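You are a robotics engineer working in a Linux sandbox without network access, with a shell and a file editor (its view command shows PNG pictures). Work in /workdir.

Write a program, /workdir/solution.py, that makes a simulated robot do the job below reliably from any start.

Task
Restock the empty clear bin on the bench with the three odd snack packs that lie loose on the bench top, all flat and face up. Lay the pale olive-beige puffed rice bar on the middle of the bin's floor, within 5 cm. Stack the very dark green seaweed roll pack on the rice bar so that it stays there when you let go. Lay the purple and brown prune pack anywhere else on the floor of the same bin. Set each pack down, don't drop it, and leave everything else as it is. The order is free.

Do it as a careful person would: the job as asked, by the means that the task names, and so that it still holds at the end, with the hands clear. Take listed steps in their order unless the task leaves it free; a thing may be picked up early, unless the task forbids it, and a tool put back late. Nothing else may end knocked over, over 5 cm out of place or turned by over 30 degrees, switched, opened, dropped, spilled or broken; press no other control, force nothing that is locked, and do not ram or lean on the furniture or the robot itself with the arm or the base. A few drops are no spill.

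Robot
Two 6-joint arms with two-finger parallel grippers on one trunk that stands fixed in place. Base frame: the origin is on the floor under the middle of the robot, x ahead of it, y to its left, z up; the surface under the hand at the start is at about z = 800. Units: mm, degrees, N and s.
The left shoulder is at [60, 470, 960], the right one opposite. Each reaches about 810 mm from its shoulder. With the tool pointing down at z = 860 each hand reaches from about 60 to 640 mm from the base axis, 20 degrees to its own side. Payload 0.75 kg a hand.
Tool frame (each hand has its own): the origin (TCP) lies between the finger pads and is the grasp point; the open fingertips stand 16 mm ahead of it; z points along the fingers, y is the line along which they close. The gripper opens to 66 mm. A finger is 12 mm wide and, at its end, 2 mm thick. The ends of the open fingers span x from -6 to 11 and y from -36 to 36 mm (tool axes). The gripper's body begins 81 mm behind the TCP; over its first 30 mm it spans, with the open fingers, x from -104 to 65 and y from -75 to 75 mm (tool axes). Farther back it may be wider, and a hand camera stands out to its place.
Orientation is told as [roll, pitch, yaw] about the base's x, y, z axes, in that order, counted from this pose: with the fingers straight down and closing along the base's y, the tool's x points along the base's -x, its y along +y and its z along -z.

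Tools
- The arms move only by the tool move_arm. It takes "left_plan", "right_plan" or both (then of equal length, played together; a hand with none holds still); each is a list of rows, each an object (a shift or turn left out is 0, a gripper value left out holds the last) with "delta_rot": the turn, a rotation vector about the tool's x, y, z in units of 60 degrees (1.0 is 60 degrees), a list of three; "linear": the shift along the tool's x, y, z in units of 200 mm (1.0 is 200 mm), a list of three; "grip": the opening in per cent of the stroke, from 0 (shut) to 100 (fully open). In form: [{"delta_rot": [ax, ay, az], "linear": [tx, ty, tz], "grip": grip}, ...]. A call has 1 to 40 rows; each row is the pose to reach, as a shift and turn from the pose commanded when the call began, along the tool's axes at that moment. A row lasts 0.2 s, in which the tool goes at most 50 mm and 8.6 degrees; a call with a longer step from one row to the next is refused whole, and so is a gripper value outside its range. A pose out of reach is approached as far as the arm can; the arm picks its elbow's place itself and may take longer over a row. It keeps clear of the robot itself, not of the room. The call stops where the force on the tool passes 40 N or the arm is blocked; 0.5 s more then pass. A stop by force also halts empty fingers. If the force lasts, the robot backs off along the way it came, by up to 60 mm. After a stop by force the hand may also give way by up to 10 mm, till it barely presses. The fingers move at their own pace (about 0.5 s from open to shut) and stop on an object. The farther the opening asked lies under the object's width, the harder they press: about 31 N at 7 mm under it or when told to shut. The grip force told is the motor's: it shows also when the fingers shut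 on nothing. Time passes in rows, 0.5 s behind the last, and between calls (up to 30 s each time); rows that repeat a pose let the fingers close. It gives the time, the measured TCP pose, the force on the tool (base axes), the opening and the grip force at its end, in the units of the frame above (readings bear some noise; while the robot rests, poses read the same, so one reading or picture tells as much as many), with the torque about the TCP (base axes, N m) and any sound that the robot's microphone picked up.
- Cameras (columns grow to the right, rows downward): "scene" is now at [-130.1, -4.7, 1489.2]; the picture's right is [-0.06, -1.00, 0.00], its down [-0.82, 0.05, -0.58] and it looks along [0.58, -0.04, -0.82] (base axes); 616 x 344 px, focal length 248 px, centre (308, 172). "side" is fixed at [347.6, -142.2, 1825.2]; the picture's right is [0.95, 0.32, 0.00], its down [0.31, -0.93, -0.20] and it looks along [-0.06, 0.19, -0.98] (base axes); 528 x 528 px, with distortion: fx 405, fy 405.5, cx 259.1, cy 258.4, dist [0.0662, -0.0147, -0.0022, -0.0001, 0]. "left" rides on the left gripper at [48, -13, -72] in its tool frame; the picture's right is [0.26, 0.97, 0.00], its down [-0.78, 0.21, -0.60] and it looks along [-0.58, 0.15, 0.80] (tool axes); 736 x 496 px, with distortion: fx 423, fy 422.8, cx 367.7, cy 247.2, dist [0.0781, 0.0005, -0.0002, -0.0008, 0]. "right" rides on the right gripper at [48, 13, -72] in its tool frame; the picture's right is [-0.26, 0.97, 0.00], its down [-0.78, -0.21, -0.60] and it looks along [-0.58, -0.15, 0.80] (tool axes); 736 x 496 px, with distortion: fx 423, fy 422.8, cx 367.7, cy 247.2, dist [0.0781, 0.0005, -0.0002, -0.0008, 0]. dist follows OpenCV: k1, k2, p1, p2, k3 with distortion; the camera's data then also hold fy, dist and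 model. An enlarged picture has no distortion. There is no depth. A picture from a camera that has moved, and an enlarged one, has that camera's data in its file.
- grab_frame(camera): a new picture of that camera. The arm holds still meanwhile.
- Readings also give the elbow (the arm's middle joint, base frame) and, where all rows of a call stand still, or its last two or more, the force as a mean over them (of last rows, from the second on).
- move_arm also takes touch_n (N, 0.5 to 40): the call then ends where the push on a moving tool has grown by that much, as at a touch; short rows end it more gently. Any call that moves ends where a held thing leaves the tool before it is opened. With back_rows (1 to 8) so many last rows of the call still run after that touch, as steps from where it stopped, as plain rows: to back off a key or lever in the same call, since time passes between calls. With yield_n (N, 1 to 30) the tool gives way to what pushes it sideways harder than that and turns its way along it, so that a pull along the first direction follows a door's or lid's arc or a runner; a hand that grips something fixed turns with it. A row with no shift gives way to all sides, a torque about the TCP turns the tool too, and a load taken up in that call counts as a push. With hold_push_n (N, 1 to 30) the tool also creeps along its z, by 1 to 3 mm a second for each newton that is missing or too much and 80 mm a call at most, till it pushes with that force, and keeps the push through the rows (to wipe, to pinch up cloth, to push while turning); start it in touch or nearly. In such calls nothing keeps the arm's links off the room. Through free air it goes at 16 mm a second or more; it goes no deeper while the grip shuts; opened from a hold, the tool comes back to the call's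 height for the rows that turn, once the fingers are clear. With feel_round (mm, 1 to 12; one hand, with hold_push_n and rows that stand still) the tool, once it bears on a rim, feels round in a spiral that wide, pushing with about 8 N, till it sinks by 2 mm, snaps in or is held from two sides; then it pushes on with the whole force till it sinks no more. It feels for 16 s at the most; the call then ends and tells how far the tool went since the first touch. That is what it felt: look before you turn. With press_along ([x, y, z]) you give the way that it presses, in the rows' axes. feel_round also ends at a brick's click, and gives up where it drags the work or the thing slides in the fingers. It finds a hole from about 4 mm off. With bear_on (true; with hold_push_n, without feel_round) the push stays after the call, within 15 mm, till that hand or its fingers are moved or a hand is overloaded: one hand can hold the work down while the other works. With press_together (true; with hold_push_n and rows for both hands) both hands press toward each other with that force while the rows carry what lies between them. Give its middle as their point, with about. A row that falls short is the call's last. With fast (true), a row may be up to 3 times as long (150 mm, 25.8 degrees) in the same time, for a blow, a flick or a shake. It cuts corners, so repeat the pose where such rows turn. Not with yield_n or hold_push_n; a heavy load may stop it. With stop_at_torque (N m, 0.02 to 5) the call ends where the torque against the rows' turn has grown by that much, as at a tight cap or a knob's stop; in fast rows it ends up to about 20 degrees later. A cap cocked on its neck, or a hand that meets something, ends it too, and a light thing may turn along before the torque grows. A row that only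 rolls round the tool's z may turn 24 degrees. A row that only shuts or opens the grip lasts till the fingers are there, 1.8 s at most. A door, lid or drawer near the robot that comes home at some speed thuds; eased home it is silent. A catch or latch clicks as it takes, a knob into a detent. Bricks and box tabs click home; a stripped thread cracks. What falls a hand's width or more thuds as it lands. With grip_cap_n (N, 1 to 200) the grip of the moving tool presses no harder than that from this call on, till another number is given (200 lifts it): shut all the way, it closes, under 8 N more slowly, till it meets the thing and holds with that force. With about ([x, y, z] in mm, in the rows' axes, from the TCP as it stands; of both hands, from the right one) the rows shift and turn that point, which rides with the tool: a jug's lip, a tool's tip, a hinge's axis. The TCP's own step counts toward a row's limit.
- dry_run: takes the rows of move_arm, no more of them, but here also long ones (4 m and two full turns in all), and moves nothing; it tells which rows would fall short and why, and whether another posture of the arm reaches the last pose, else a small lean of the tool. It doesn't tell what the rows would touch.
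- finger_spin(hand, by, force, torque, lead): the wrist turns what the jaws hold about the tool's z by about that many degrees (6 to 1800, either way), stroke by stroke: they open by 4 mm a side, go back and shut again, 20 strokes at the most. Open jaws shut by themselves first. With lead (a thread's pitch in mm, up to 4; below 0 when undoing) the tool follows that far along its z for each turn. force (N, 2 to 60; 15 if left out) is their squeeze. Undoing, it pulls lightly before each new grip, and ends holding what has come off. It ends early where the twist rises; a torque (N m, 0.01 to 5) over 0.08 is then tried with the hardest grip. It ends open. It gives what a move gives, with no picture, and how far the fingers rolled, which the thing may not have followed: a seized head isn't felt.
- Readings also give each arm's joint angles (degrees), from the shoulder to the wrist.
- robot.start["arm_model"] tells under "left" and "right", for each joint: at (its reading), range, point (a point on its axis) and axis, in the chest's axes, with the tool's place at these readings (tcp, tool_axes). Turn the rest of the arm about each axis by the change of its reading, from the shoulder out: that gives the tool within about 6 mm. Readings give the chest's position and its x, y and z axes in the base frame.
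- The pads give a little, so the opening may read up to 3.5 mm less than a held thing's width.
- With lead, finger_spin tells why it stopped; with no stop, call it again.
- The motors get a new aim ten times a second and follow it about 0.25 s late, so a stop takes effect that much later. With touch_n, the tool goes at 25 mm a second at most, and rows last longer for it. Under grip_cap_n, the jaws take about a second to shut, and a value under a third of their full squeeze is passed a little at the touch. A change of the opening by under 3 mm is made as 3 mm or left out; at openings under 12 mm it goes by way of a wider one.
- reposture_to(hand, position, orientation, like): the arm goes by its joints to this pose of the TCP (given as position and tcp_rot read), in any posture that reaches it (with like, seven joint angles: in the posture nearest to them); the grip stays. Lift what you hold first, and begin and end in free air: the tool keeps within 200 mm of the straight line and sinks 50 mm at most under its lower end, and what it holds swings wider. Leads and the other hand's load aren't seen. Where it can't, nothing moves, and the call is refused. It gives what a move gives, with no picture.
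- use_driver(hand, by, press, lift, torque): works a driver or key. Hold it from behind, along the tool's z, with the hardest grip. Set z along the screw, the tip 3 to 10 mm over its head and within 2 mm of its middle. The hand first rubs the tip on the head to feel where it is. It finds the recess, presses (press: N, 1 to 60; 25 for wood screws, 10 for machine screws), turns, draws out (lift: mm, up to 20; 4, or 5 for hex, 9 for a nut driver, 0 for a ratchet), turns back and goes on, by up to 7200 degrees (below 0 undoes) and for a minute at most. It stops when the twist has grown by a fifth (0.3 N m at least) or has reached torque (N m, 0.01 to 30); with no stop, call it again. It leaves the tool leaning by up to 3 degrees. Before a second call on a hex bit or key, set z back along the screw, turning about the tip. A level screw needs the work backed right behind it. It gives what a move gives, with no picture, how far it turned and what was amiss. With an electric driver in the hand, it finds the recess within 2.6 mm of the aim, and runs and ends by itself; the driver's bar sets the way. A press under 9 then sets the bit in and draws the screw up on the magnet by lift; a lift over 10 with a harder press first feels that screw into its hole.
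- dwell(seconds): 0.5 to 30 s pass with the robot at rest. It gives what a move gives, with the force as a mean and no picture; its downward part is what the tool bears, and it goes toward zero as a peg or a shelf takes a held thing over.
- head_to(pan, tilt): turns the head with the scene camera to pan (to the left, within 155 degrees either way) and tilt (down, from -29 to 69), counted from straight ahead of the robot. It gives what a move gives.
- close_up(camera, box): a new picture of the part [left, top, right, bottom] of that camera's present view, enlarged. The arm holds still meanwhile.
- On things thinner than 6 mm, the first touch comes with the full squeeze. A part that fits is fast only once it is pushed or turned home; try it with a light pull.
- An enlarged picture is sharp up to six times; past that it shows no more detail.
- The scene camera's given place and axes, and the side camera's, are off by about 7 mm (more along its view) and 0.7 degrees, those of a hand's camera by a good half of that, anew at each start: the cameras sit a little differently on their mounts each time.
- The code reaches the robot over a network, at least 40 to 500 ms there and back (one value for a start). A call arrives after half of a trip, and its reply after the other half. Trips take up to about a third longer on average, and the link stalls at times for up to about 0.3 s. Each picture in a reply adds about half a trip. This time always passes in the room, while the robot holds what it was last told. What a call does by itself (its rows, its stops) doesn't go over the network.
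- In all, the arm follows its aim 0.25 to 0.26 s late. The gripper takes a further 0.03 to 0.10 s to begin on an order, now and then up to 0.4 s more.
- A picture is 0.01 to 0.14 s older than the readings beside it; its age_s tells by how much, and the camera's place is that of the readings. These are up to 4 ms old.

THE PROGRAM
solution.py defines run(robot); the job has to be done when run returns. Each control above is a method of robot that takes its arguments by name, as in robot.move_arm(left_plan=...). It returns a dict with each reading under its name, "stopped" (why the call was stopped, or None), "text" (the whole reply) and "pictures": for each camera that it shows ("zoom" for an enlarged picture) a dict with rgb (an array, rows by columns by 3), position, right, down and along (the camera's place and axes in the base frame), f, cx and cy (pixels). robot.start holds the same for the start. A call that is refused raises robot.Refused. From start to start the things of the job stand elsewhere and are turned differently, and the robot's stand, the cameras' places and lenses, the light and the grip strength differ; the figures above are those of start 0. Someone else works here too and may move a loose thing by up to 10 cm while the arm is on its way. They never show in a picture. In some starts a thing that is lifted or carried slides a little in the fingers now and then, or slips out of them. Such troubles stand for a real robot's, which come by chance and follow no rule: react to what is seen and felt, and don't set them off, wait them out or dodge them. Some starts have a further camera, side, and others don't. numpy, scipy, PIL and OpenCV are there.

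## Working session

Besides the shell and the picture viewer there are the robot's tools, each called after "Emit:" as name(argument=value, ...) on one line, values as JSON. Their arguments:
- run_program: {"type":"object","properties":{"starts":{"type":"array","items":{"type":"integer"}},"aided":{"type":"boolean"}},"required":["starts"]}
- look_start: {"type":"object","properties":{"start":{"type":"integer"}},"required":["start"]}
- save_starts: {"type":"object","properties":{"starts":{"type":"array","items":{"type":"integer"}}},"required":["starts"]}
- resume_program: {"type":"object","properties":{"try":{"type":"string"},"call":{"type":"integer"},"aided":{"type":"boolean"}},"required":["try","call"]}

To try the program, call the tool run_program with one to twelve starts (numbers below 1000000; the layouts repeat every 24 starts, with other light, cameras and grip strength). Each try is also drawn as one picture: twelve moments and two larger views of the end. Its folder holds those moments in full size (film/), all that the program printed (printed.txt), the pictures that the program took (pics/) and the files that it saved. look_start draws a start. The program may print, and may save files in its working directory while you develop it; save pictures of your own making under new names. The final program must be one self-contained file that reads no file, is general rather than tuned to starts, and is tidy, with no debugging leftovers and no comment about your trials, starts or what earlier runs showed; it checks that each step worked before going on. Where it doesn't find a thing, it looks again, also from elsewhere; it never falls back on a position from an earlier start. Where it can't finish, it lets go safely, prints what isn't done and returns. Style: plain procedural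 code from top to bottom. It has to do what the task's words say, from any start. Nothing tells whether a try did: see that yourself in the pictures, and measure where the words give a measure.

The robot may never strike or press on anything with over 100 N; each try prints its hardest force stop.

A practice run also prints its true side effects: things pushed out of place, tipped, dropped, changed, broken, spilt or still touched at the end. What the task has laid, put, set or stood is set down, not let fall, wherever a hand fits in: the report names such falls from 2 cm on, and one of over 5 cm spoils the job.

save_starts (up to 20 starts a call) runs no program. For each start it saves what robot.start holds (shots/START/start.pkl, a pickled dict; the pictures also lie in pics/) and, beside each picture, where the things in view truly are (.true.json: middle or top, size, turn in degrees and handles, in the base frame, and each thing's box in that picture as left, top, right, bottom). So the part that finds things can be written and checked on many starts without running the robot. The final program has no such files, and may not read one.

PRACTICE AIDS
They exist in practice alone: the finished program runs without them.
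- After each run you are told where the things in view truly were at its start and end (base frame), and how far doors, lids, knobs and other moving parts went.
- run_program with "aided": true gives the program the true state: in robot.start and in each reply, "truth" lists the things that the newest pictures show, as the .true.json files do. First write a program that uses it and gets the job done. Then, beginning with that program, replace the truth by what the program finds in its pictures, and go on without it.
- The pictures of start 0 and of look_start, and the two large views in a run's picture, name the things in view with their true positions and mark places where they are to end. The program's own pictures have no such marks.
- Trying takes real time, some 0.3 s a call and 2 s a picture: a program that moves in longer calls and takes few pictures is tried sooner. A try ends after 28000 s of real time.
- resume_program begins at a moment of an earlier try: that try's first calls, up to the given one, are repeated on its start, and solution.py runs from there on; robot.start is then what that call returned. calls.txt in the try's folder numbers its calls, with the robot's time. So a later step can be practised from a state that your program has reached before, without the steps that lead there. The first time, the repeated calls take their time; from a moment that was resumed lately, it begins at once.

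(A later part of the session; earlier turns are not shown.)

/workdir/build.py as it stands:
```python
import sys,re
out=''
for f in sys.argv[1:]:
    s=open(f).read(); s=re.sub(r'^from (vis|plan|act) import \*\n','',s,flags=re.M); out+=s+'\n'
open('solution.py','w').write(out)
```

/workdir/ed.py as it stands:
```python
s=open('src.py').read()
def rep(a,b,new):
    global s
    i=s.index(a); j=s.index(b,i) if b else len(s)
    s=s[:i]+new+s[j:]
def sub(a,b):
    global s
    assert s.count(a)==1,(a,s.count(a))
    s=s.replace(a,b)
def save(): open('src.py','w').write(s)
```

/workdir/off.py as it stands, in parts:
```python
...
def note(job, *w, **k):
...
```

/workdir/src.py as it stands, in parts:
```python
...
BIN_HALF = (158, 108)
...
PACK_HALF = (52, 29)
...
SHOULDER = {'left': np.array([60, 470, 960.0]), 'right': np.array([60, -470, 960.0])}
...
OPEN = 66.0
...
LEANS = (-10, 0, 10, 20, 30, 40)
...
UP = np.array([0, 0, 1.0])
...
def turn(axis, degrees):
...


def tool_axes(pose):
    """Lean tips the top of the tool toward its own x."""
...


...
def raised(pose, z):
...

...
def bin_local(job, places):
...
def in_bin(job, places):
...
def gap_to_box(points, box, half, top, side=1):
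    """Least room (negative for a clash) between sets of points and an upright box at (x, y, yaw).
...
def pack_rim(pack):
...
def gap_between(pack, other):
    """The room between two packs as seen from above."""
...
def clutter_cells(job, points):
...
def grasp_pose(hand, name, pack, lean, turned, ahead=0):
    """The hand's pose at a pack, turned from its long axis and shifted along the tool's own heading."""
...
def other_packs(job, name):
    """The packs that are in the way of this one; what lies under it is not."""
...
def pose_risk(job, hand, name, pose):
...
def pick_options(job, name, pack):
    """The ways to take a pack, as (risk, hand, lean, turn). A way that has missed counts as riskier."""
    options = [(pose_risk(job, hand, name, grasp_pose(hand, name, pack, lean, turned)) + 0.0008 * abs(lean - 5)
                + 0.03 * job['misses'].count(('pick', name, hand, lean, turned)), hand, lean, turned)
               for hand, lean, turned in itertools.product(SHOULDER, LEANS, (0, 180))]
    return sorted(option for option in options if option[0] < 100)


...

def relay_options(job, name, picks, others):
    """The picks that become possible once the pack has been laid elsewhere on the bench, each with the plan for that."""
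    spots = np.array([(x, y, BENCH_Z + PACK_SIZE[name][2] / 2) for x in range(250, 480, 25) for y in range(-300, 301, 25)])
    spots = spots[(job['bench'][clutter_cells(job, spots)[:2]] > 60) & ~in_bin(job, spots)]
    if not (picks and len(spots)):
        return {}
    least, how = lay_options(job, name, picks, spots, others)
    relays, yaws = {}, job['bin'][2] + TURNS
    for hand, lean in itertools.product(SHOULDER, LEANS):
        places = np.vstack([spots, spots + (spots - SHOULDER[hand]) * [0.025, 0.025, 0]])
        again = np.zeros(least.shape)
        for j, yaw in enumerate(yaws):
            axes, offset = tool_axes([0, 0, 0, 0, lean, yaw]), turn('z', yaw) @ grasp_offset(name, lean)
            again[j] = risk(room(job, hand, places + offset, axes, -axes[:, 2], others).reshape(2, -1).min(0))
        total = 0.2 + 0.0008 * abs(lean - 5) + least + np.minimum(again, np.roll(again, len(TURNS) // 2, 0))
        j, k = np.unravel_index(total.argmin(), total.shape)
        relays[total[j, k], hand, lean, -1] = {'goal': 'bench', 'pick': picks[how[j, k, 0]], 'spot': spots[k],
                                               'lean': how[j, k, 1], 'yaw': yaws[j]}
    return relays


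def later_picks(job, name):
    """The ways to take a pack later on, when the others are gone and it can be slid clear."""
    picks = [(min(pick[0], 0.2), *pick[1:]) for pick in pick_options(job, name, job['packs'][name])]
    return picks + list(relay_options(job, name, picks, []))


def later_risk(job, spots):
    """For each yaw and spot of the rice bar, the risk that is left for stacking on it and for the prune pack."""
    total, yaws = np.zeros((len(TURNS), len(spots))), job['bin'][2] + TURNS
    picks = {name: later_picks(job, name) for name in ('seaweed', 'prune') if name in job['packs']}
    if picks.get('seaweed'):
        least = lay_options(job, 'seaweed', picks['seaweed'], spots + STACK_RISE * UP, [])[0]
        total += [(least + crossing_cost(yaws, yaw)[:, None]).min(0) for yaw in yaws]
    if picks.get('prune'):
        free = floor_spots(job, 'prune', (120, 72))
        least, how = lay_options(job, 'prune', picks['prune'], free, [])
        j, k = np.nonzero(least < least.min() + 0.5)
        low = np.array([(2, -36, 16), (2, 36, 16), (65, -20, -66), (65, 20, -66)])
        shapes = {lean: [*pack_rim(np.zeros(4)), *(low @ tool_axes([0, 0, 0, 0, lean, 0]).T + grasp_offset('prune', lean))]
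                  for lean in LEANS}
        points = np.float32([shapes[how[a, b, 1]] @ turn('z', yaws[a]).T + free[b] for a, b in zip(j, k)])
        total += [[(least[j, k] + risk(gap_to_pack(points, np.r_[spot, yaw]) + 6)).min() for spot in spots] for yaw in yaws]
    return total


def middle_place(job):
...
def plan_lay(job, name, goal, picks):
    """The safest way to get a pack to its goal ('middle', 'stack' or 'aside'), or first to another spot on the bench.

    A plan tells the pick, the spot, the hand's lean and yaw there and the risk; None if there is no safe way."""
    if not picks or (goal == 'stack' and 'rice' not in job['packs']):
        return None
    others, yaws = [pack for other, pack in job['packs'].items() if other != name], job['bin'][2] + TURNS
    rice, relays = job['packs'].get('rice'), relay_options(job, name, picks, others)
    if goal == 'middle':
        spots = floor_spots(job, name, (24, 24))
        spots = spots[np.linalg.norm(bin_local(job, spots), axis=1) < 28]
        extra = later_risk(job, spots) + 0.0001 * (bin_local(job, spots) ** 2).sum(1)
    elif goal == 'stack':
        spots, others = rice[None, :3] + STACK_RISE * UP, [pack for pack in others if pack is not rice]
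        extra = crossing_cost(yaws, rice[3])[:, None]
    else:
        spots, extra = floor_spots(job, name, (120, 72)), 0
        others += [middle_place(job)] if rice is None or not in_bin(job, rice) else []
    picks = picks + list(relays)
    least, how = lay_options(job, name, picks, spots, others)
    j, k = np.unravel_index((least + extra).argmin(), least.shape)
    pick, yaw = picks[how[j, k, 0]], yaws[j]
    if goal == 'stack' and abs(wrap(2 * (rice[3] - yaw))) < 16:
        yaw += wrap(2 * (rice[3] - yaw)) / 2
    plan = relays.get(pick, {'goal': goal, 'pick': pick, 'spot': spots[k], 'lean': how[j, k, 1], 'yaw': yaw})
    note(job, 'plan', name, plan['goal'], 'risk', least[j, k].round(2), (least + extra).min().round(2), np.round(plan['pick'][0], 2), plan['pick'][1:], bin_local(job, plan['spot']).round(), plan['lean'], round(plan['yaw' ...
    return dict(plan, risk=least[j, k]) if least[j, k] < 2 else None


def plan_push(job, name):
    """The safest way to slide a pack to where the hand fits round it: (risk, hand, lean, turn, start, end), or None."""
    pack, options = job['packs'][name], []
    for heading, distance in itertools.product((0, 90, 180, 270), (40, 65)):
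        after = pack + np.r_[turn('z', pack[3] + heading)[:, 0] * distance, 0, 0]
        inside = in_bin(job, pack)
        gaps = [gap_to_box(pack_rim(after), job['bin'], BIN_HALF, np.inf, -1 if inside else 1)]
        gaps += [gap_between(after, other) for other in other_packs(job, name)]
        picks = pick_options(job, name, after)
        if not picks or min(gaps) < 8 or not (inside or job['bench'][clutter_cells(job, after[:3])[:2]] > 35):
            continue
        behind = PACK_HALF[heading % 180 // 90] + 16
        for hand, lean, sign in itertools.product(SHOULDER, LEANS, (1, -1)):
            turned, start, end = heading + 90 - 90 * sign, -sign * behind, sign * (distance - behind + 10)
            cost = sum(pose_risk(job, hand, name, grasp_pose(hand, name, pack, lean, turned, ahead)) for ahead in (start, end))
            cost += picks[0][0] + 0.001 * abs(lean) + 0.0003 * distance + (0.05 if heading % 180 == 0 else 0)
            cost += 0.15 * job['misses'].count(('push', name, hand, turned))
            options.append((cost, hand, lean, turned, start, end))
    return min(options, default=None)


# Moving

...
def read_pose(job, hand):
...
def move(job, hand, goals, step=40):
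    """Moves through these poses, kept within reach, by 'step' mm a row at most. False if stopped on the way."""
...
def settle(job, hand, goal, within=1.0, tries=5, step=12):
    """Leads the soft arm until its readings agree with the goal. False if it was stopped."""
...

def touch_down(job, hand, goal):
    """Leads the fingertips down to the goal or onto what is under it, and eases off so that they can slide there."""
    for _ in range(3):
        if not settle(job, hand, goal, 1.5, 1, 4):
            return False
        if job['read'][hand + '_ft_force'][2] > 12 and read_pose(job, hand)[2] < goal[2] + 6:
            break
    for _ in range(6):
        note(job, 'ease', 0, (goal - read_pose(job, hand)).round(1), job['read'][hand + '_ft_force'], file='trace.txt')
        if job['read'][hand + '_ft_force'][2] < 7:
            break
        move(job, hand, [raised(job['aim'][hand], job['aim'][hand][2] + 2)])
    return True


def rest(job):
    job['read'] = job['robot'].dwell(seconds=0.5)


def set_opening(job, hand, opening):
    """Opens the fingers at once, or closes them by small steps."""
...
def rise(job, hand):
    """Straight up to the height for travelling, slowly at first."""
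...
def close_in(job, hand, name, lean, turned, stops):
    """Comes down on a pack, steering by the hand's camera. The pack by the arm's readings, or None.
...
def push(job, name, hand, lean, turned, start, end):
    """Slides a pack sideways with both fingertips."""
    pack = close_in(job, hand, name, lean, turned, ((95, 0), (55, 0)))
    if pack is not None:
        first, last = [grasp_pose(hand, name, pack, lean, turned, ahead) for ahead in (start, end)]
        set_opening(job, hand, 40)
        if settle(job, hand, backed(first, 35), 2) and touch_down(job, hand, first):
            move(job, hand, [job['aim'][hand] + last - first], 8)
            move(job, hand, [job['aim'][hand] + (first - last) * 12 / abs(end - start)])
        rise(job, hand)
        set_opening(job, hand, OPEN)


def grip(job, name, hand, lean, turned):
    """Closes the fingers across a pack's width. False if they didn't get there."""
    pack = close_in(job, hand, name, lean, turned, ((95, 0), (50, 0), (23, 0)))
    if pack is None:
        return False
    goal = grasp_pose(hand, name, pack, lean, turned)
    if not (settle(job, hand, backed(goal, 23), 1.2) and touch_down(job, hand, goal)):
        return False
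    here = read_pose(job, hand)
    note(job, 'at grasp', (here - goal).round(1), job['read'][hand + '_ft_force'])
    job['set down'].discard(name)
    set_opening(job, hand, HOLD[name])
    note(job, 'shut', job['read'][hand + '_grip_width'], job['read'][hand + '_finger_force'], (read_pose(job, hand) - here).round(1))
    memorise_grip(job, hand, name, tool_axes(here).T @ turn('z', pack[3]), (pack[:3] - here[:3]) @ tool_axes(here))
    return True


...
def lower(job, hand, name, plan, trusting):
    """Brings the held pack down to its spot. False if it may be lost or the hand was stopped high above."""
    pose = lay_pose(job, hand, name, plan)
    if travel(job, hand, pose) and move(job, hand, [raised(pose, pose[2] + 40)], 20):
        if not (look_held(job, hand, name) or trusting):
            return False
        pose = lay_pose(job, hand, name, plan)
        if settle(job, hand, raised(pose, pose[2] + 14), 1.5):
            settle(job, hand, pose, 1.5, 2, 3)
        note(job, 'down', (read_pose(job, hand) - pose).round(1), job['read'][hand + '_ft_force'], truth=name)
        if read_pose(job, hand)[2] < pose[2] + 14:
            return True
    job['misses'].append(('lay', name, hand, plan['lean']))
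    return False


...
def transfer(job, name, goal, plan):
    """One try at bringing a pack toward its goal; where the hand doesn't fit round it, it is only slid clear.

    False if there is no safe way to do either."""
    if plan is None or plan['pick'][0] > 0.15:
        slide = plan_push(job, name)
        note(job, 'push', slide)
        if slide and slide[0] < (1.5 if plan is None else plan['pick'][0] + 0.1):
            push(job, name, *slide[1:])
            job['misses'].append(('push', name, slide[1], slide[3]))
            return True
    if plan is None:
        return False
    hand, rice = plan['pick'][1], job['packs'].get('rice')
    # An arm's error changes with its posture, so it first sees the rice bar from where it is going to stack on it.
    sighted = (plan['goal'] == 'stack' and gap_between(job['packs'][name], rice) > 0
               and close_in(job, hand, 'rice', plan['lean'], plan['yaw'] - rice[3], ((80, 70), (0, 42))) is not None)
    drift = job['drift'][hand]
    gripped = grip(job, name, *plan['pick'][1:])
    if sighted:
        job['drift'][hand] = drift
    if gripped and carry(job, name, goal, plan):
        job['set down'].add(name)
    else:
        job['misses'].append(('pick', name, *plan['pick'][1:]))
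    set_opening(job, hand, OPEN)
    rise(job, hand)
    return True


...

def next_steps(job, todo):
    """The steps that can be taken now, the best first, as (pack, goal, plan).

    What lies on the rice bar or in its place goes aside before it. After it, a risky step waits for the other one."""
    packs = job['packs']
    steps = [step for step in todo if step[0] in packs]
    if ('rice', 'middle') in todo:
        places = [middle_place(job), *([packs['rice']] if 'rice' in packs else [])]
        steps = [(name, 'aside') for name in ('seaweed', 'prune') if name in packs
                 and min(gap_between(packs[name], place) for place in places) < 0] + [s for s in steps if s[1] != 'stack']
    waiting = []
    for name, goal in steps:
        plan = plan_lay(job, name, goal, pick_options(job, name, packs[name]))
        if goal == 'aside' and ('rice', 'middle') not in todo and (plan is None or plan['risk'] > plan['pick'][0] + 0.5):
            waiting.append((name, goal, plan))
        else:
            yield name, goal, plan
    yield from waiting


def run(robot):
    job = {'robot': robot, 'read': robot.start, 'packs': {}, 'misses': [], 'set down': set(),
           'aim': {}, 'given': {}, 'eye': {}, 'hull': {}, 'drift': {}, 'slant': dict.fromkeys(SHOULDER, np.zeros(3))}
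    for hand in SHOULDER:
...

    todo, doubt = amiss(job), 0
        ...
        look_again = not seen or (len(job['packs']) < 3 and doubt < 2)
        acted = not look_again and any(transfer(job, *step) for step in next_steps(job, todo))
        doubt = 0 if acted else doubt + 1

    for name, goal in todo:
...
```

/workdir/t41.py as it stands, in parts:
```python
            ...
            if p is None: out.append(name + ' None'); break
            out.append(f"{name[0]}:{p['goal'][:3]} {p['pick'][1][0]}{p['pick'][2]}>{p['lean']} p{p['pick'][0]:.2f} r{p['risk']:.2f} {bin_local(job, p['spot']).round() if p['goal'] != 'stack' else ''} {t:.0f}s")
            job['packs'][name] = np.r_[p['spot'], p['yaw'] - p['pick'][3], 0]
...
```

View /workdir/my/a.png

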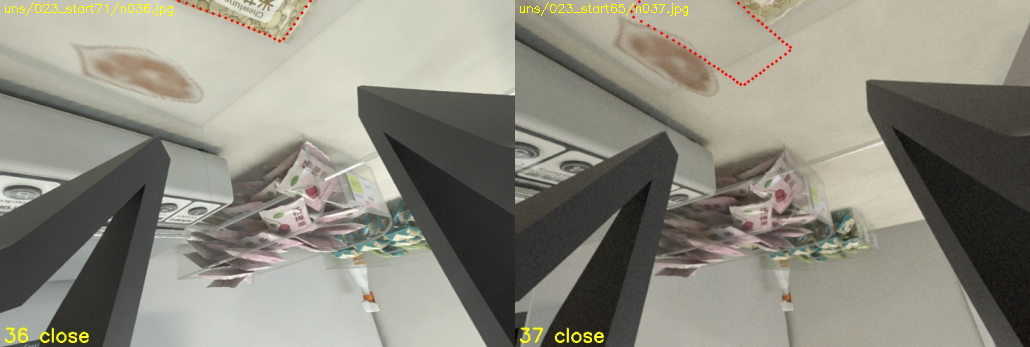

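```bash
cd /workdir && cat > /tmp/e.py <<'E'
exec(open('ed.py').read())
# pushes as virtual picks
rep("def plan_push(", "# Moving", "")
sub("def later_picks(job, name):", '''def push_options(job, name):
    """The picks that become possible once the pack has been slid aside, each with the plan for that."""
    pack, pushes = job['packs'][name], {}
    inside = in_bin(job, pack)
    for heading, distance in itertools.product((0, 90, 180, 270), (40, 65)):
        after = pack + np.r_[turn('z', pack[3] + heading)[:, 0] * distance, 0, 0]
        gaps = [gap_to_box(pack_rim(after), job['bin'], BIN_HALF, np.inf, -1 if inside else 1)]
        gaps += [gap_between(after, other) for other in other_packs(job, name)]
        if min(gaps) < 8 or not (inside or job['bench'][clutter_cells(job, after[:3])[:2]] > 35):
            continue
        behind, strokes = PACK_HALF[heading % 180 // 90] + 16, []
        for hand, lean, sign in itertools.product(SHOULDER, LEANS, (1, -1)):
            turned, ends = heading + 90 - 90 * sign, (-sign * behind, sign * (distance - behind + 10))
            cost = sum(pose_risk(job, hand, name, grasp_pose(hand, name, pack, lean, turned, end)) for end in ends)
            cost += 0.001 * abs(lean) + 0.0003 * distance + (0.05 if heading % 180 == 0 else 0)
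            strokes.append((cost + 0.15 * job['misses'].count(('push', name, hand, turned)), hand, lean, turned, *ends))
        stroke = min(strokes)
        for cost, hand, lean, _ in pick_options(job, name, after) if stroke[0] < 1.5 else []:
            pushes[0.13 + 0.6 * stroke[0] + cost + detour_cost(job, name), hand, lean, -2] = {'stroke': stroke[1:]}
    return pushes


def later_picks(job, name):''')
sub("def relay_options(", '''def detour_cost(job, name):
    return 0.06 * job['misses'].count(('detour', name))


def relay_options(''')
sub("relays[total[j, k], hand, lean, -1] = {'goal': 'bench', 'pick': picks[how[j, k, 0]], 'spot': spots[k],\n                                               'lean': how[j, k, 1], 'yaw': yaws[j]}",
    "relays[total[j, k] + detour_cost(job, name), hand, lean, -1] = {\n            'goal': 'bench', 'pick': picks[how[j, k, 0]], 'spot': spots[k], 'lean': how[j, k, 1], 'yaw': yaws[j]}")
rep("def later_picks(", "def later_risk(", '''def later_picks(job, name):
    """The ways to take a pack later on, when the others are out of the way."""
    picks = pick_options(job, name, job['packs'][name])
    return [*picks, *push_options(job, name), *relay_options(job, name, picks, [])]


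''')
sub('''    """The safest way to get a pack to its goal ('middle', 'stack' or 'aside'), or first to another spot on the bench.

    A plan tells the pick, the spot, the hand's lean and yaw there and the risk; None if there is no safe way."""
    if not picks or (goal''', '''    """The first move of the safest way to get a pack to its goal ('middle', 'stack' or 'aside'), or None.

    It is a stroke that slides the pack clear, or a pick with the spot, lean and yaw for laying it down."""
    if not picks or (goal''')
sub("rice, relays = job['packs'].get('rice'), relay_options(job, name, picks, others)\n",
    "rice, detours = job['packs'].get('rice'), relay_options(job, name, picks, others)\n    detours.update(push_options(job, name) if name in job['packs'] else {})\n")
sub("picks = picks + list(relays)\n", "picks = [*picks, *detours]\n")
sub("plan = relays.get(pick, ", "plan = detours.get(pick, ")
sub("note(job, 'plan', name, plan['goal'], 'risk', least[j, k].round(2), (least + extra).min().round(2), np.round(plan['pick'][0], 2), plan['pick'][1:], bin_local(job, plan['spot']).round(), plan['lean'], round(plan['yaw']))",
    "note(job, 'plan', name, plan.get('goal', 'push'), 'risk', least[j, k].round(2), (least + extra).min().round(2), *([plan['stroke']] if 'stroke' in plan else [np.round(plan['pick'][0], 2), plan['pick'][1:], bin_local(job, plan['spot']).round(), plan['lean'], round(plan['yaw'])]))")
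rep('''    """One try at bringing a pack toward''', "    hand, rice = plan['pick'][1]", '''    """One try at bringing a pack toward its goal."""
    if plan.get('goal') != goal:
        job['misses'].append(('detour', name))
    if 'stroke' in plan:
        push(job, name, *plan['stroke'])
        return
''')
sub("""    set_opening(job, hand, OPEN)
    rise(job, hand)
    return True
""", """    set_opening(job, hand, OPEN)
    rise(job, hand)
""")
sub("""    pack = close_in(job, hand, name, lean, turned, ((95, 0), (55, 0)))
""", """    job['misses'].append(('push', name, hand, turned))
    pack = close_in(job, hand, name, lean, turned, ((95, 0), (55, 0)))
""")
rep("def next_steps(", "def run(", '''def next_step(job, todo):
    """The step to take now, as (pack, goal, plan), or None.

    What lies on the rice bar or in its place goes aside before it. After it, a risky step waits for a safer one."""
    packs, risky = job['packs'], None
    steps = [step for step in todo if step[0] in packs]
    if ('rice', 'middle') in todo:
        places = [middle_place(job), *([packs['rice']] if 'rice' in packs else [])]
        blocking = [name for name in ('seaweed', 'prune')
                    if name in packs and min(gap_between(packs[name], place) for place in places) < 0]
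        steps = [(name, 'aside') for name in blocking] + [step for step in steps if step[1] != 'stack']
    for name, goal in steps:
        plan = plan_lay(job, name, goal, pick_options(job, name, packs[name]))
        if plan and (plan['risk'] < 0.5 or ('rice', 'middle') in todo):
            return name, goal, plan
        if plan and (risky is None or plan['risk'] < risky[2]['risk']):
            risky = name, goal, plan
    return risky


''')
sub("""        acted = not look_again and any(transfer(job, *step) for step in next_steps(job, todo))
        doubt = 0 if acted else doubt + 1
""", """        step = None if look_again else next_step(job, todo)
        doubt = 0 if step else doubt + 1
        if step:
            transfer(job, *step)
""")
sub("((80, 70), (0, 42))", "((160, 0), (0, 42))")
rep("def touch_down(", "def rest(", '''def touch_down(job, hand, goal, way):
    """Leads the hand from the direction 'way' down to the goal or onto what is under it. False if it was stopped.

    It goes by short steps, since the joints stick and slip, and eases off in the end so that the fingers can slide."""
    for _ in range(10):
        above = read_pose(job, hand)[2] - goal[2]
        if above < 1.5 or (above < 6 and job['read'][hand + '_ft_force'][2] > 12):
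            break
        if not settle(job, hand, goal + np.r_[way * max(above - 6, 0) / way[2], 0, 0, 0], 1, 1, 4):
            return False
    for _ in range(6):
        note(job, 'ease', 0, (goal - read_pose(job, hand)).round(1), job['read'][hand + '_ft_force'], file='trace.txt')
        if job['read'][hand + '_ft_force'][2] < 7:
            break
        move(job, hand, [raised(job['aim'][hand], job['aim'][hand][2] + 2)])
    return True


''')
sub("touch_down(job, hand, goal))", "touch_down(job, hand, goal, -tool_axes(goal)[:, 2]))")
sub("touch_down(job, hand, first):", "touch_down(job, hand, first, -tool_axes(first)[:, 2]):")
sub("            settle(job, hand, pose, 1.5, 2, 3)\n", "            touch_down(job, hand, pose + [0, 0, 1, 0, 0, 0], UP)\n")
save()
s=open('t41.py').read().replace("            out.append(f\"{name[0]}:{p['goal']", "            if 'stroke' in p: out.append(f\"{name[0]}:push {p['stroke']} r{p['risk']:.2f} {t:.0f}s\"); h, l, tu, a, b = p['stroke']; pk = job['packs'][name]; pk[:3] += turn('z', pk[3] + tu)[:, 0] * (b - a - 10 * np.sign(b - a)); job['misses'].append(('detour', name)); continue\n            out.append(f\"{name[0]}:{p['goal']")
open('t41.py','w').write(s)
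E
python /tmp/e.py; python t41.py $(seq 0 23) | cut -c1-290
```

```text
0 r:mid l20>20 p0.02 r0.06 [ 24. -12.] 4s | p:asi r0>0 p0.00 r0.07 [-72.  -0.] 2s | s:sta r30>30 p0.02 r0.06  1s
1 r:mid l20>20 p0.05 r0.06 [-24. -12.] 5s | p:asi r30>30 p0.02 r0.06 [72. 24.] 2s | s:sta r10>10 p0.12 r0.17  1s
2 r:mid l0>0 p0.04 r0.11 [12. 24.] 4s | p:asi r0>0 p0.01 r0.11 [-84. -12.] 2s | s:sta r30>30 p0.09 r0.13  1s
3 r:mid l20>20 p0.01 r0.02 [24. 12.] 4s | p:asi r30>30 p0.16 r0.20 [-72. -24.] 2s | s:sta r10>10 p0.01 r0.06  1s
4 r:push ('left', 40, 270, 45, -30) r0.26 4s | r:mid l10>10 p0.01 r0.05 [24. 12.] 4s | p:asi r10>10 p0.01 r0.08 [-72.   0.] 2s | s:sta r10>10 p0.03 r0.06  1s
5 r:mid l10>10 p0.00 r0.04 [24. 12.] 4s | p:asi r10>10 p0.00 r0.08 [-72.   0.] 2s | s:sta r10>10 p0.00 r0.04  1s
6 r:mid l20>20 p0.10 r0.11 [-24. -12.] 4s | p:asi r10>20 p0.01 r0.08 [72. 24.] 2s | s:sta r-10>-10 p0.04 r0.07  1s
7 r:mid l10>20 p0.01 r0.07 [ 24. -12.] 4s | p:asi r10>20 p0.03 r0.27 [-60.   0.] 2s | s:sta l30>20 p0.07 r0.12  2s
8 r:push ('left', 30, 450, 45, -30) r0.50 4s | r:mid l10>10 p0.00 r0.04 [24. 12.] 4s | p:asi r-10>-10 p0.02 r0.08 [-72. -24.] 2s | s:sta r20>20 p0.04 r0.07  1s
9 r:mid l10>10 p0.00 r0.04 [24. 12.] 4s | p:push ('right', 40, 450, 45, -5) r0.40 2s | p:asi r10>10 p0.02 r0.10 [-72.  -0.] 2s | s:sta r10>10 p0.00 r0.04  1s
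10 r:mid l10>20 p0.00 r0.06 [-24. -12.] 4s | p:asi r10>20 p0.00 r0.16 [ 60. -24.] 2s | s:sta r30>30 p0.02 r0.09  2s
11 r:mid l20>20 p0.01 r0.02 [-24. -12.] 5s | p:asi r10>20 p0.00 r0.08 [72. 24.] 2s | s:sta r20>20 p0.02 r0.06  1s
12 r:mid l20>20 p0.01 r0.02 [-24. -12.] 4s | p:asi r30>30 p0.02 r0.06 [72. 24.] 2s | s:sta r10>10 p0.03 r0.09  1s
13 r:push ('left', 20, 270, 45, -5) r0.69 4s | r:mid l10>10 p0.03 r0.11 [-24.  -0.] 4s | p:asi r10>20 p0.00 r0.10 [ 72. -12.] 2s | s:sta r20>20 p0.05 r0.09  1s
14 r:mid l10>20 p0.00 r0.04 [24. 12.] 4s | p:asi r10>20 p0.00 r0.08 [-72. -24.] 2s | s:sta r10>10 p0.07 r0.12  1s
15 r:mid l20>10 p0.04 r0.10 [24. 12.] 5s | p:asi r-10>-10 p0.01 r0.08 [-72. -24.] 2s | s:sta r10>10 p0.07 r0.10  1s
16 r:mid l10>20 p0.00 r0.04 [-24. -12.] 4s | p:asi r30>30 p0.02 r0.06 [72. 24.] 2s | s:sta r10>10 p0.00 r0.06  1s
17 r:push ('left', 40, 270, 45, -5) r0.52 3s | r:mid l20>20 p0.02 r0.07 [ 24. -12.] 4s | p:asi r10>20 p0.00 r0.14 [-60.  24.] 2s | s:sta r40>40 p0.04 r0.13  1s
18 r:mid l20>20 p0.01 r0.07 [-24.  12.] 4s | p:asi r20>30 p0.03 r0.17 [84. 12.] 2s | s:sta r20>20 p0.03 r0.05  1s
19 r:mid l20>20 p0.02 r0.06 [-24.  12.] 4s | p:asi r20>20 p0.01 r0.11 [ 84. -12.] 2s | s:sta r10>10 p0.00 r0.03  1s
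20 r:mid l20>20 p0.01 r0.02 [-24. -12.] 4s | p:asi r40>30 p0.40 r0.46 [72. 24.] 2s | s:sta r10>10 p0.01 r0.06  1s
21 r:mid l10>20 p0.00 r0.04 [-24. -12.] 4s | p:asi r30>30 p0.02 r0.06 [72. 24.] 2s | s:sta r10>10 p0.01 r0.06  1s
22 r:mid l20>20 p0.02 r0.03 [-24. -12.] 5s | p:asi r10>20 p0.00 r0.08 [72. 24.] 2s | s:sta r-10>-10 p0.01 r0.05  1s
23 r:mid l20>20 p0.01 r0.03 [12. 24.] 4s | p:ben r0>0 p0.00 r0.31 [ -81. -270.] 2s | p:asi l30>30 p0.02 r0.10 [-84.  -0.] 2s | s:sta r20>40 p0.03 r0.19  1s
```

```bash
cd /workdir && cat > /tmp/e.py <<'E'
exec(open('ed.py').read())
sub("pushes[0.13 + 0.6 * stroke[0] + cost", "pushes[0.12 + 0.4 * stroke[0] + cost")
sub("+ 0.03 * job['misses'].count(('pick'", "+ 0.04 * job['misses'].count(('pick'")
save()
E
python /tmp/e.py; python t41.py 20 3 13 1 2| grep -v ^plan | cut -c1-290; python build.py src.py dev.py && python -c "import solution"
```

```text
20 r:mid l20>20 p0.01 r0.02 [-24. -12.] 4s | p:asi r40>30 p0.40 r0.46 [72. 24.] 2s | s:sta r10>10 p0.01 r0.06  1s
3 r:mid l20>20 p0.01 r0.02 [24. 12.] 4s | p:asi r30>30 p0.16 r0.20 [-72. -24.] 2s | s:sta r10>10 p0.01 r0.06  1s
13 r:push ('left', 20, 270, 45, -5) r0.53 4s | r:mid l10>10 p0.03 r0.11 [-24.  -0.] 4s | p:asi r10>20 p0.00 r0.10 [ 72. -12.] 2s | s:sta r20>20 p0.05 r0.09  1s
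1 r:mid l20>20 p0.05 r0.06 [-24. -12.] 5s | p:asi r30>30 p0.02 r0.06 [72. 24.] 2s | s:sta r10>10 p0.12 r0.17  1s
2 r:mid l0>0 p0.04 r0.11 [12. 24.] 4s | p:asi r0>0 p0.01 r0.11 [-84. -12.] 2s | s:sta r30>30 p0.09 r0.13  1s
```

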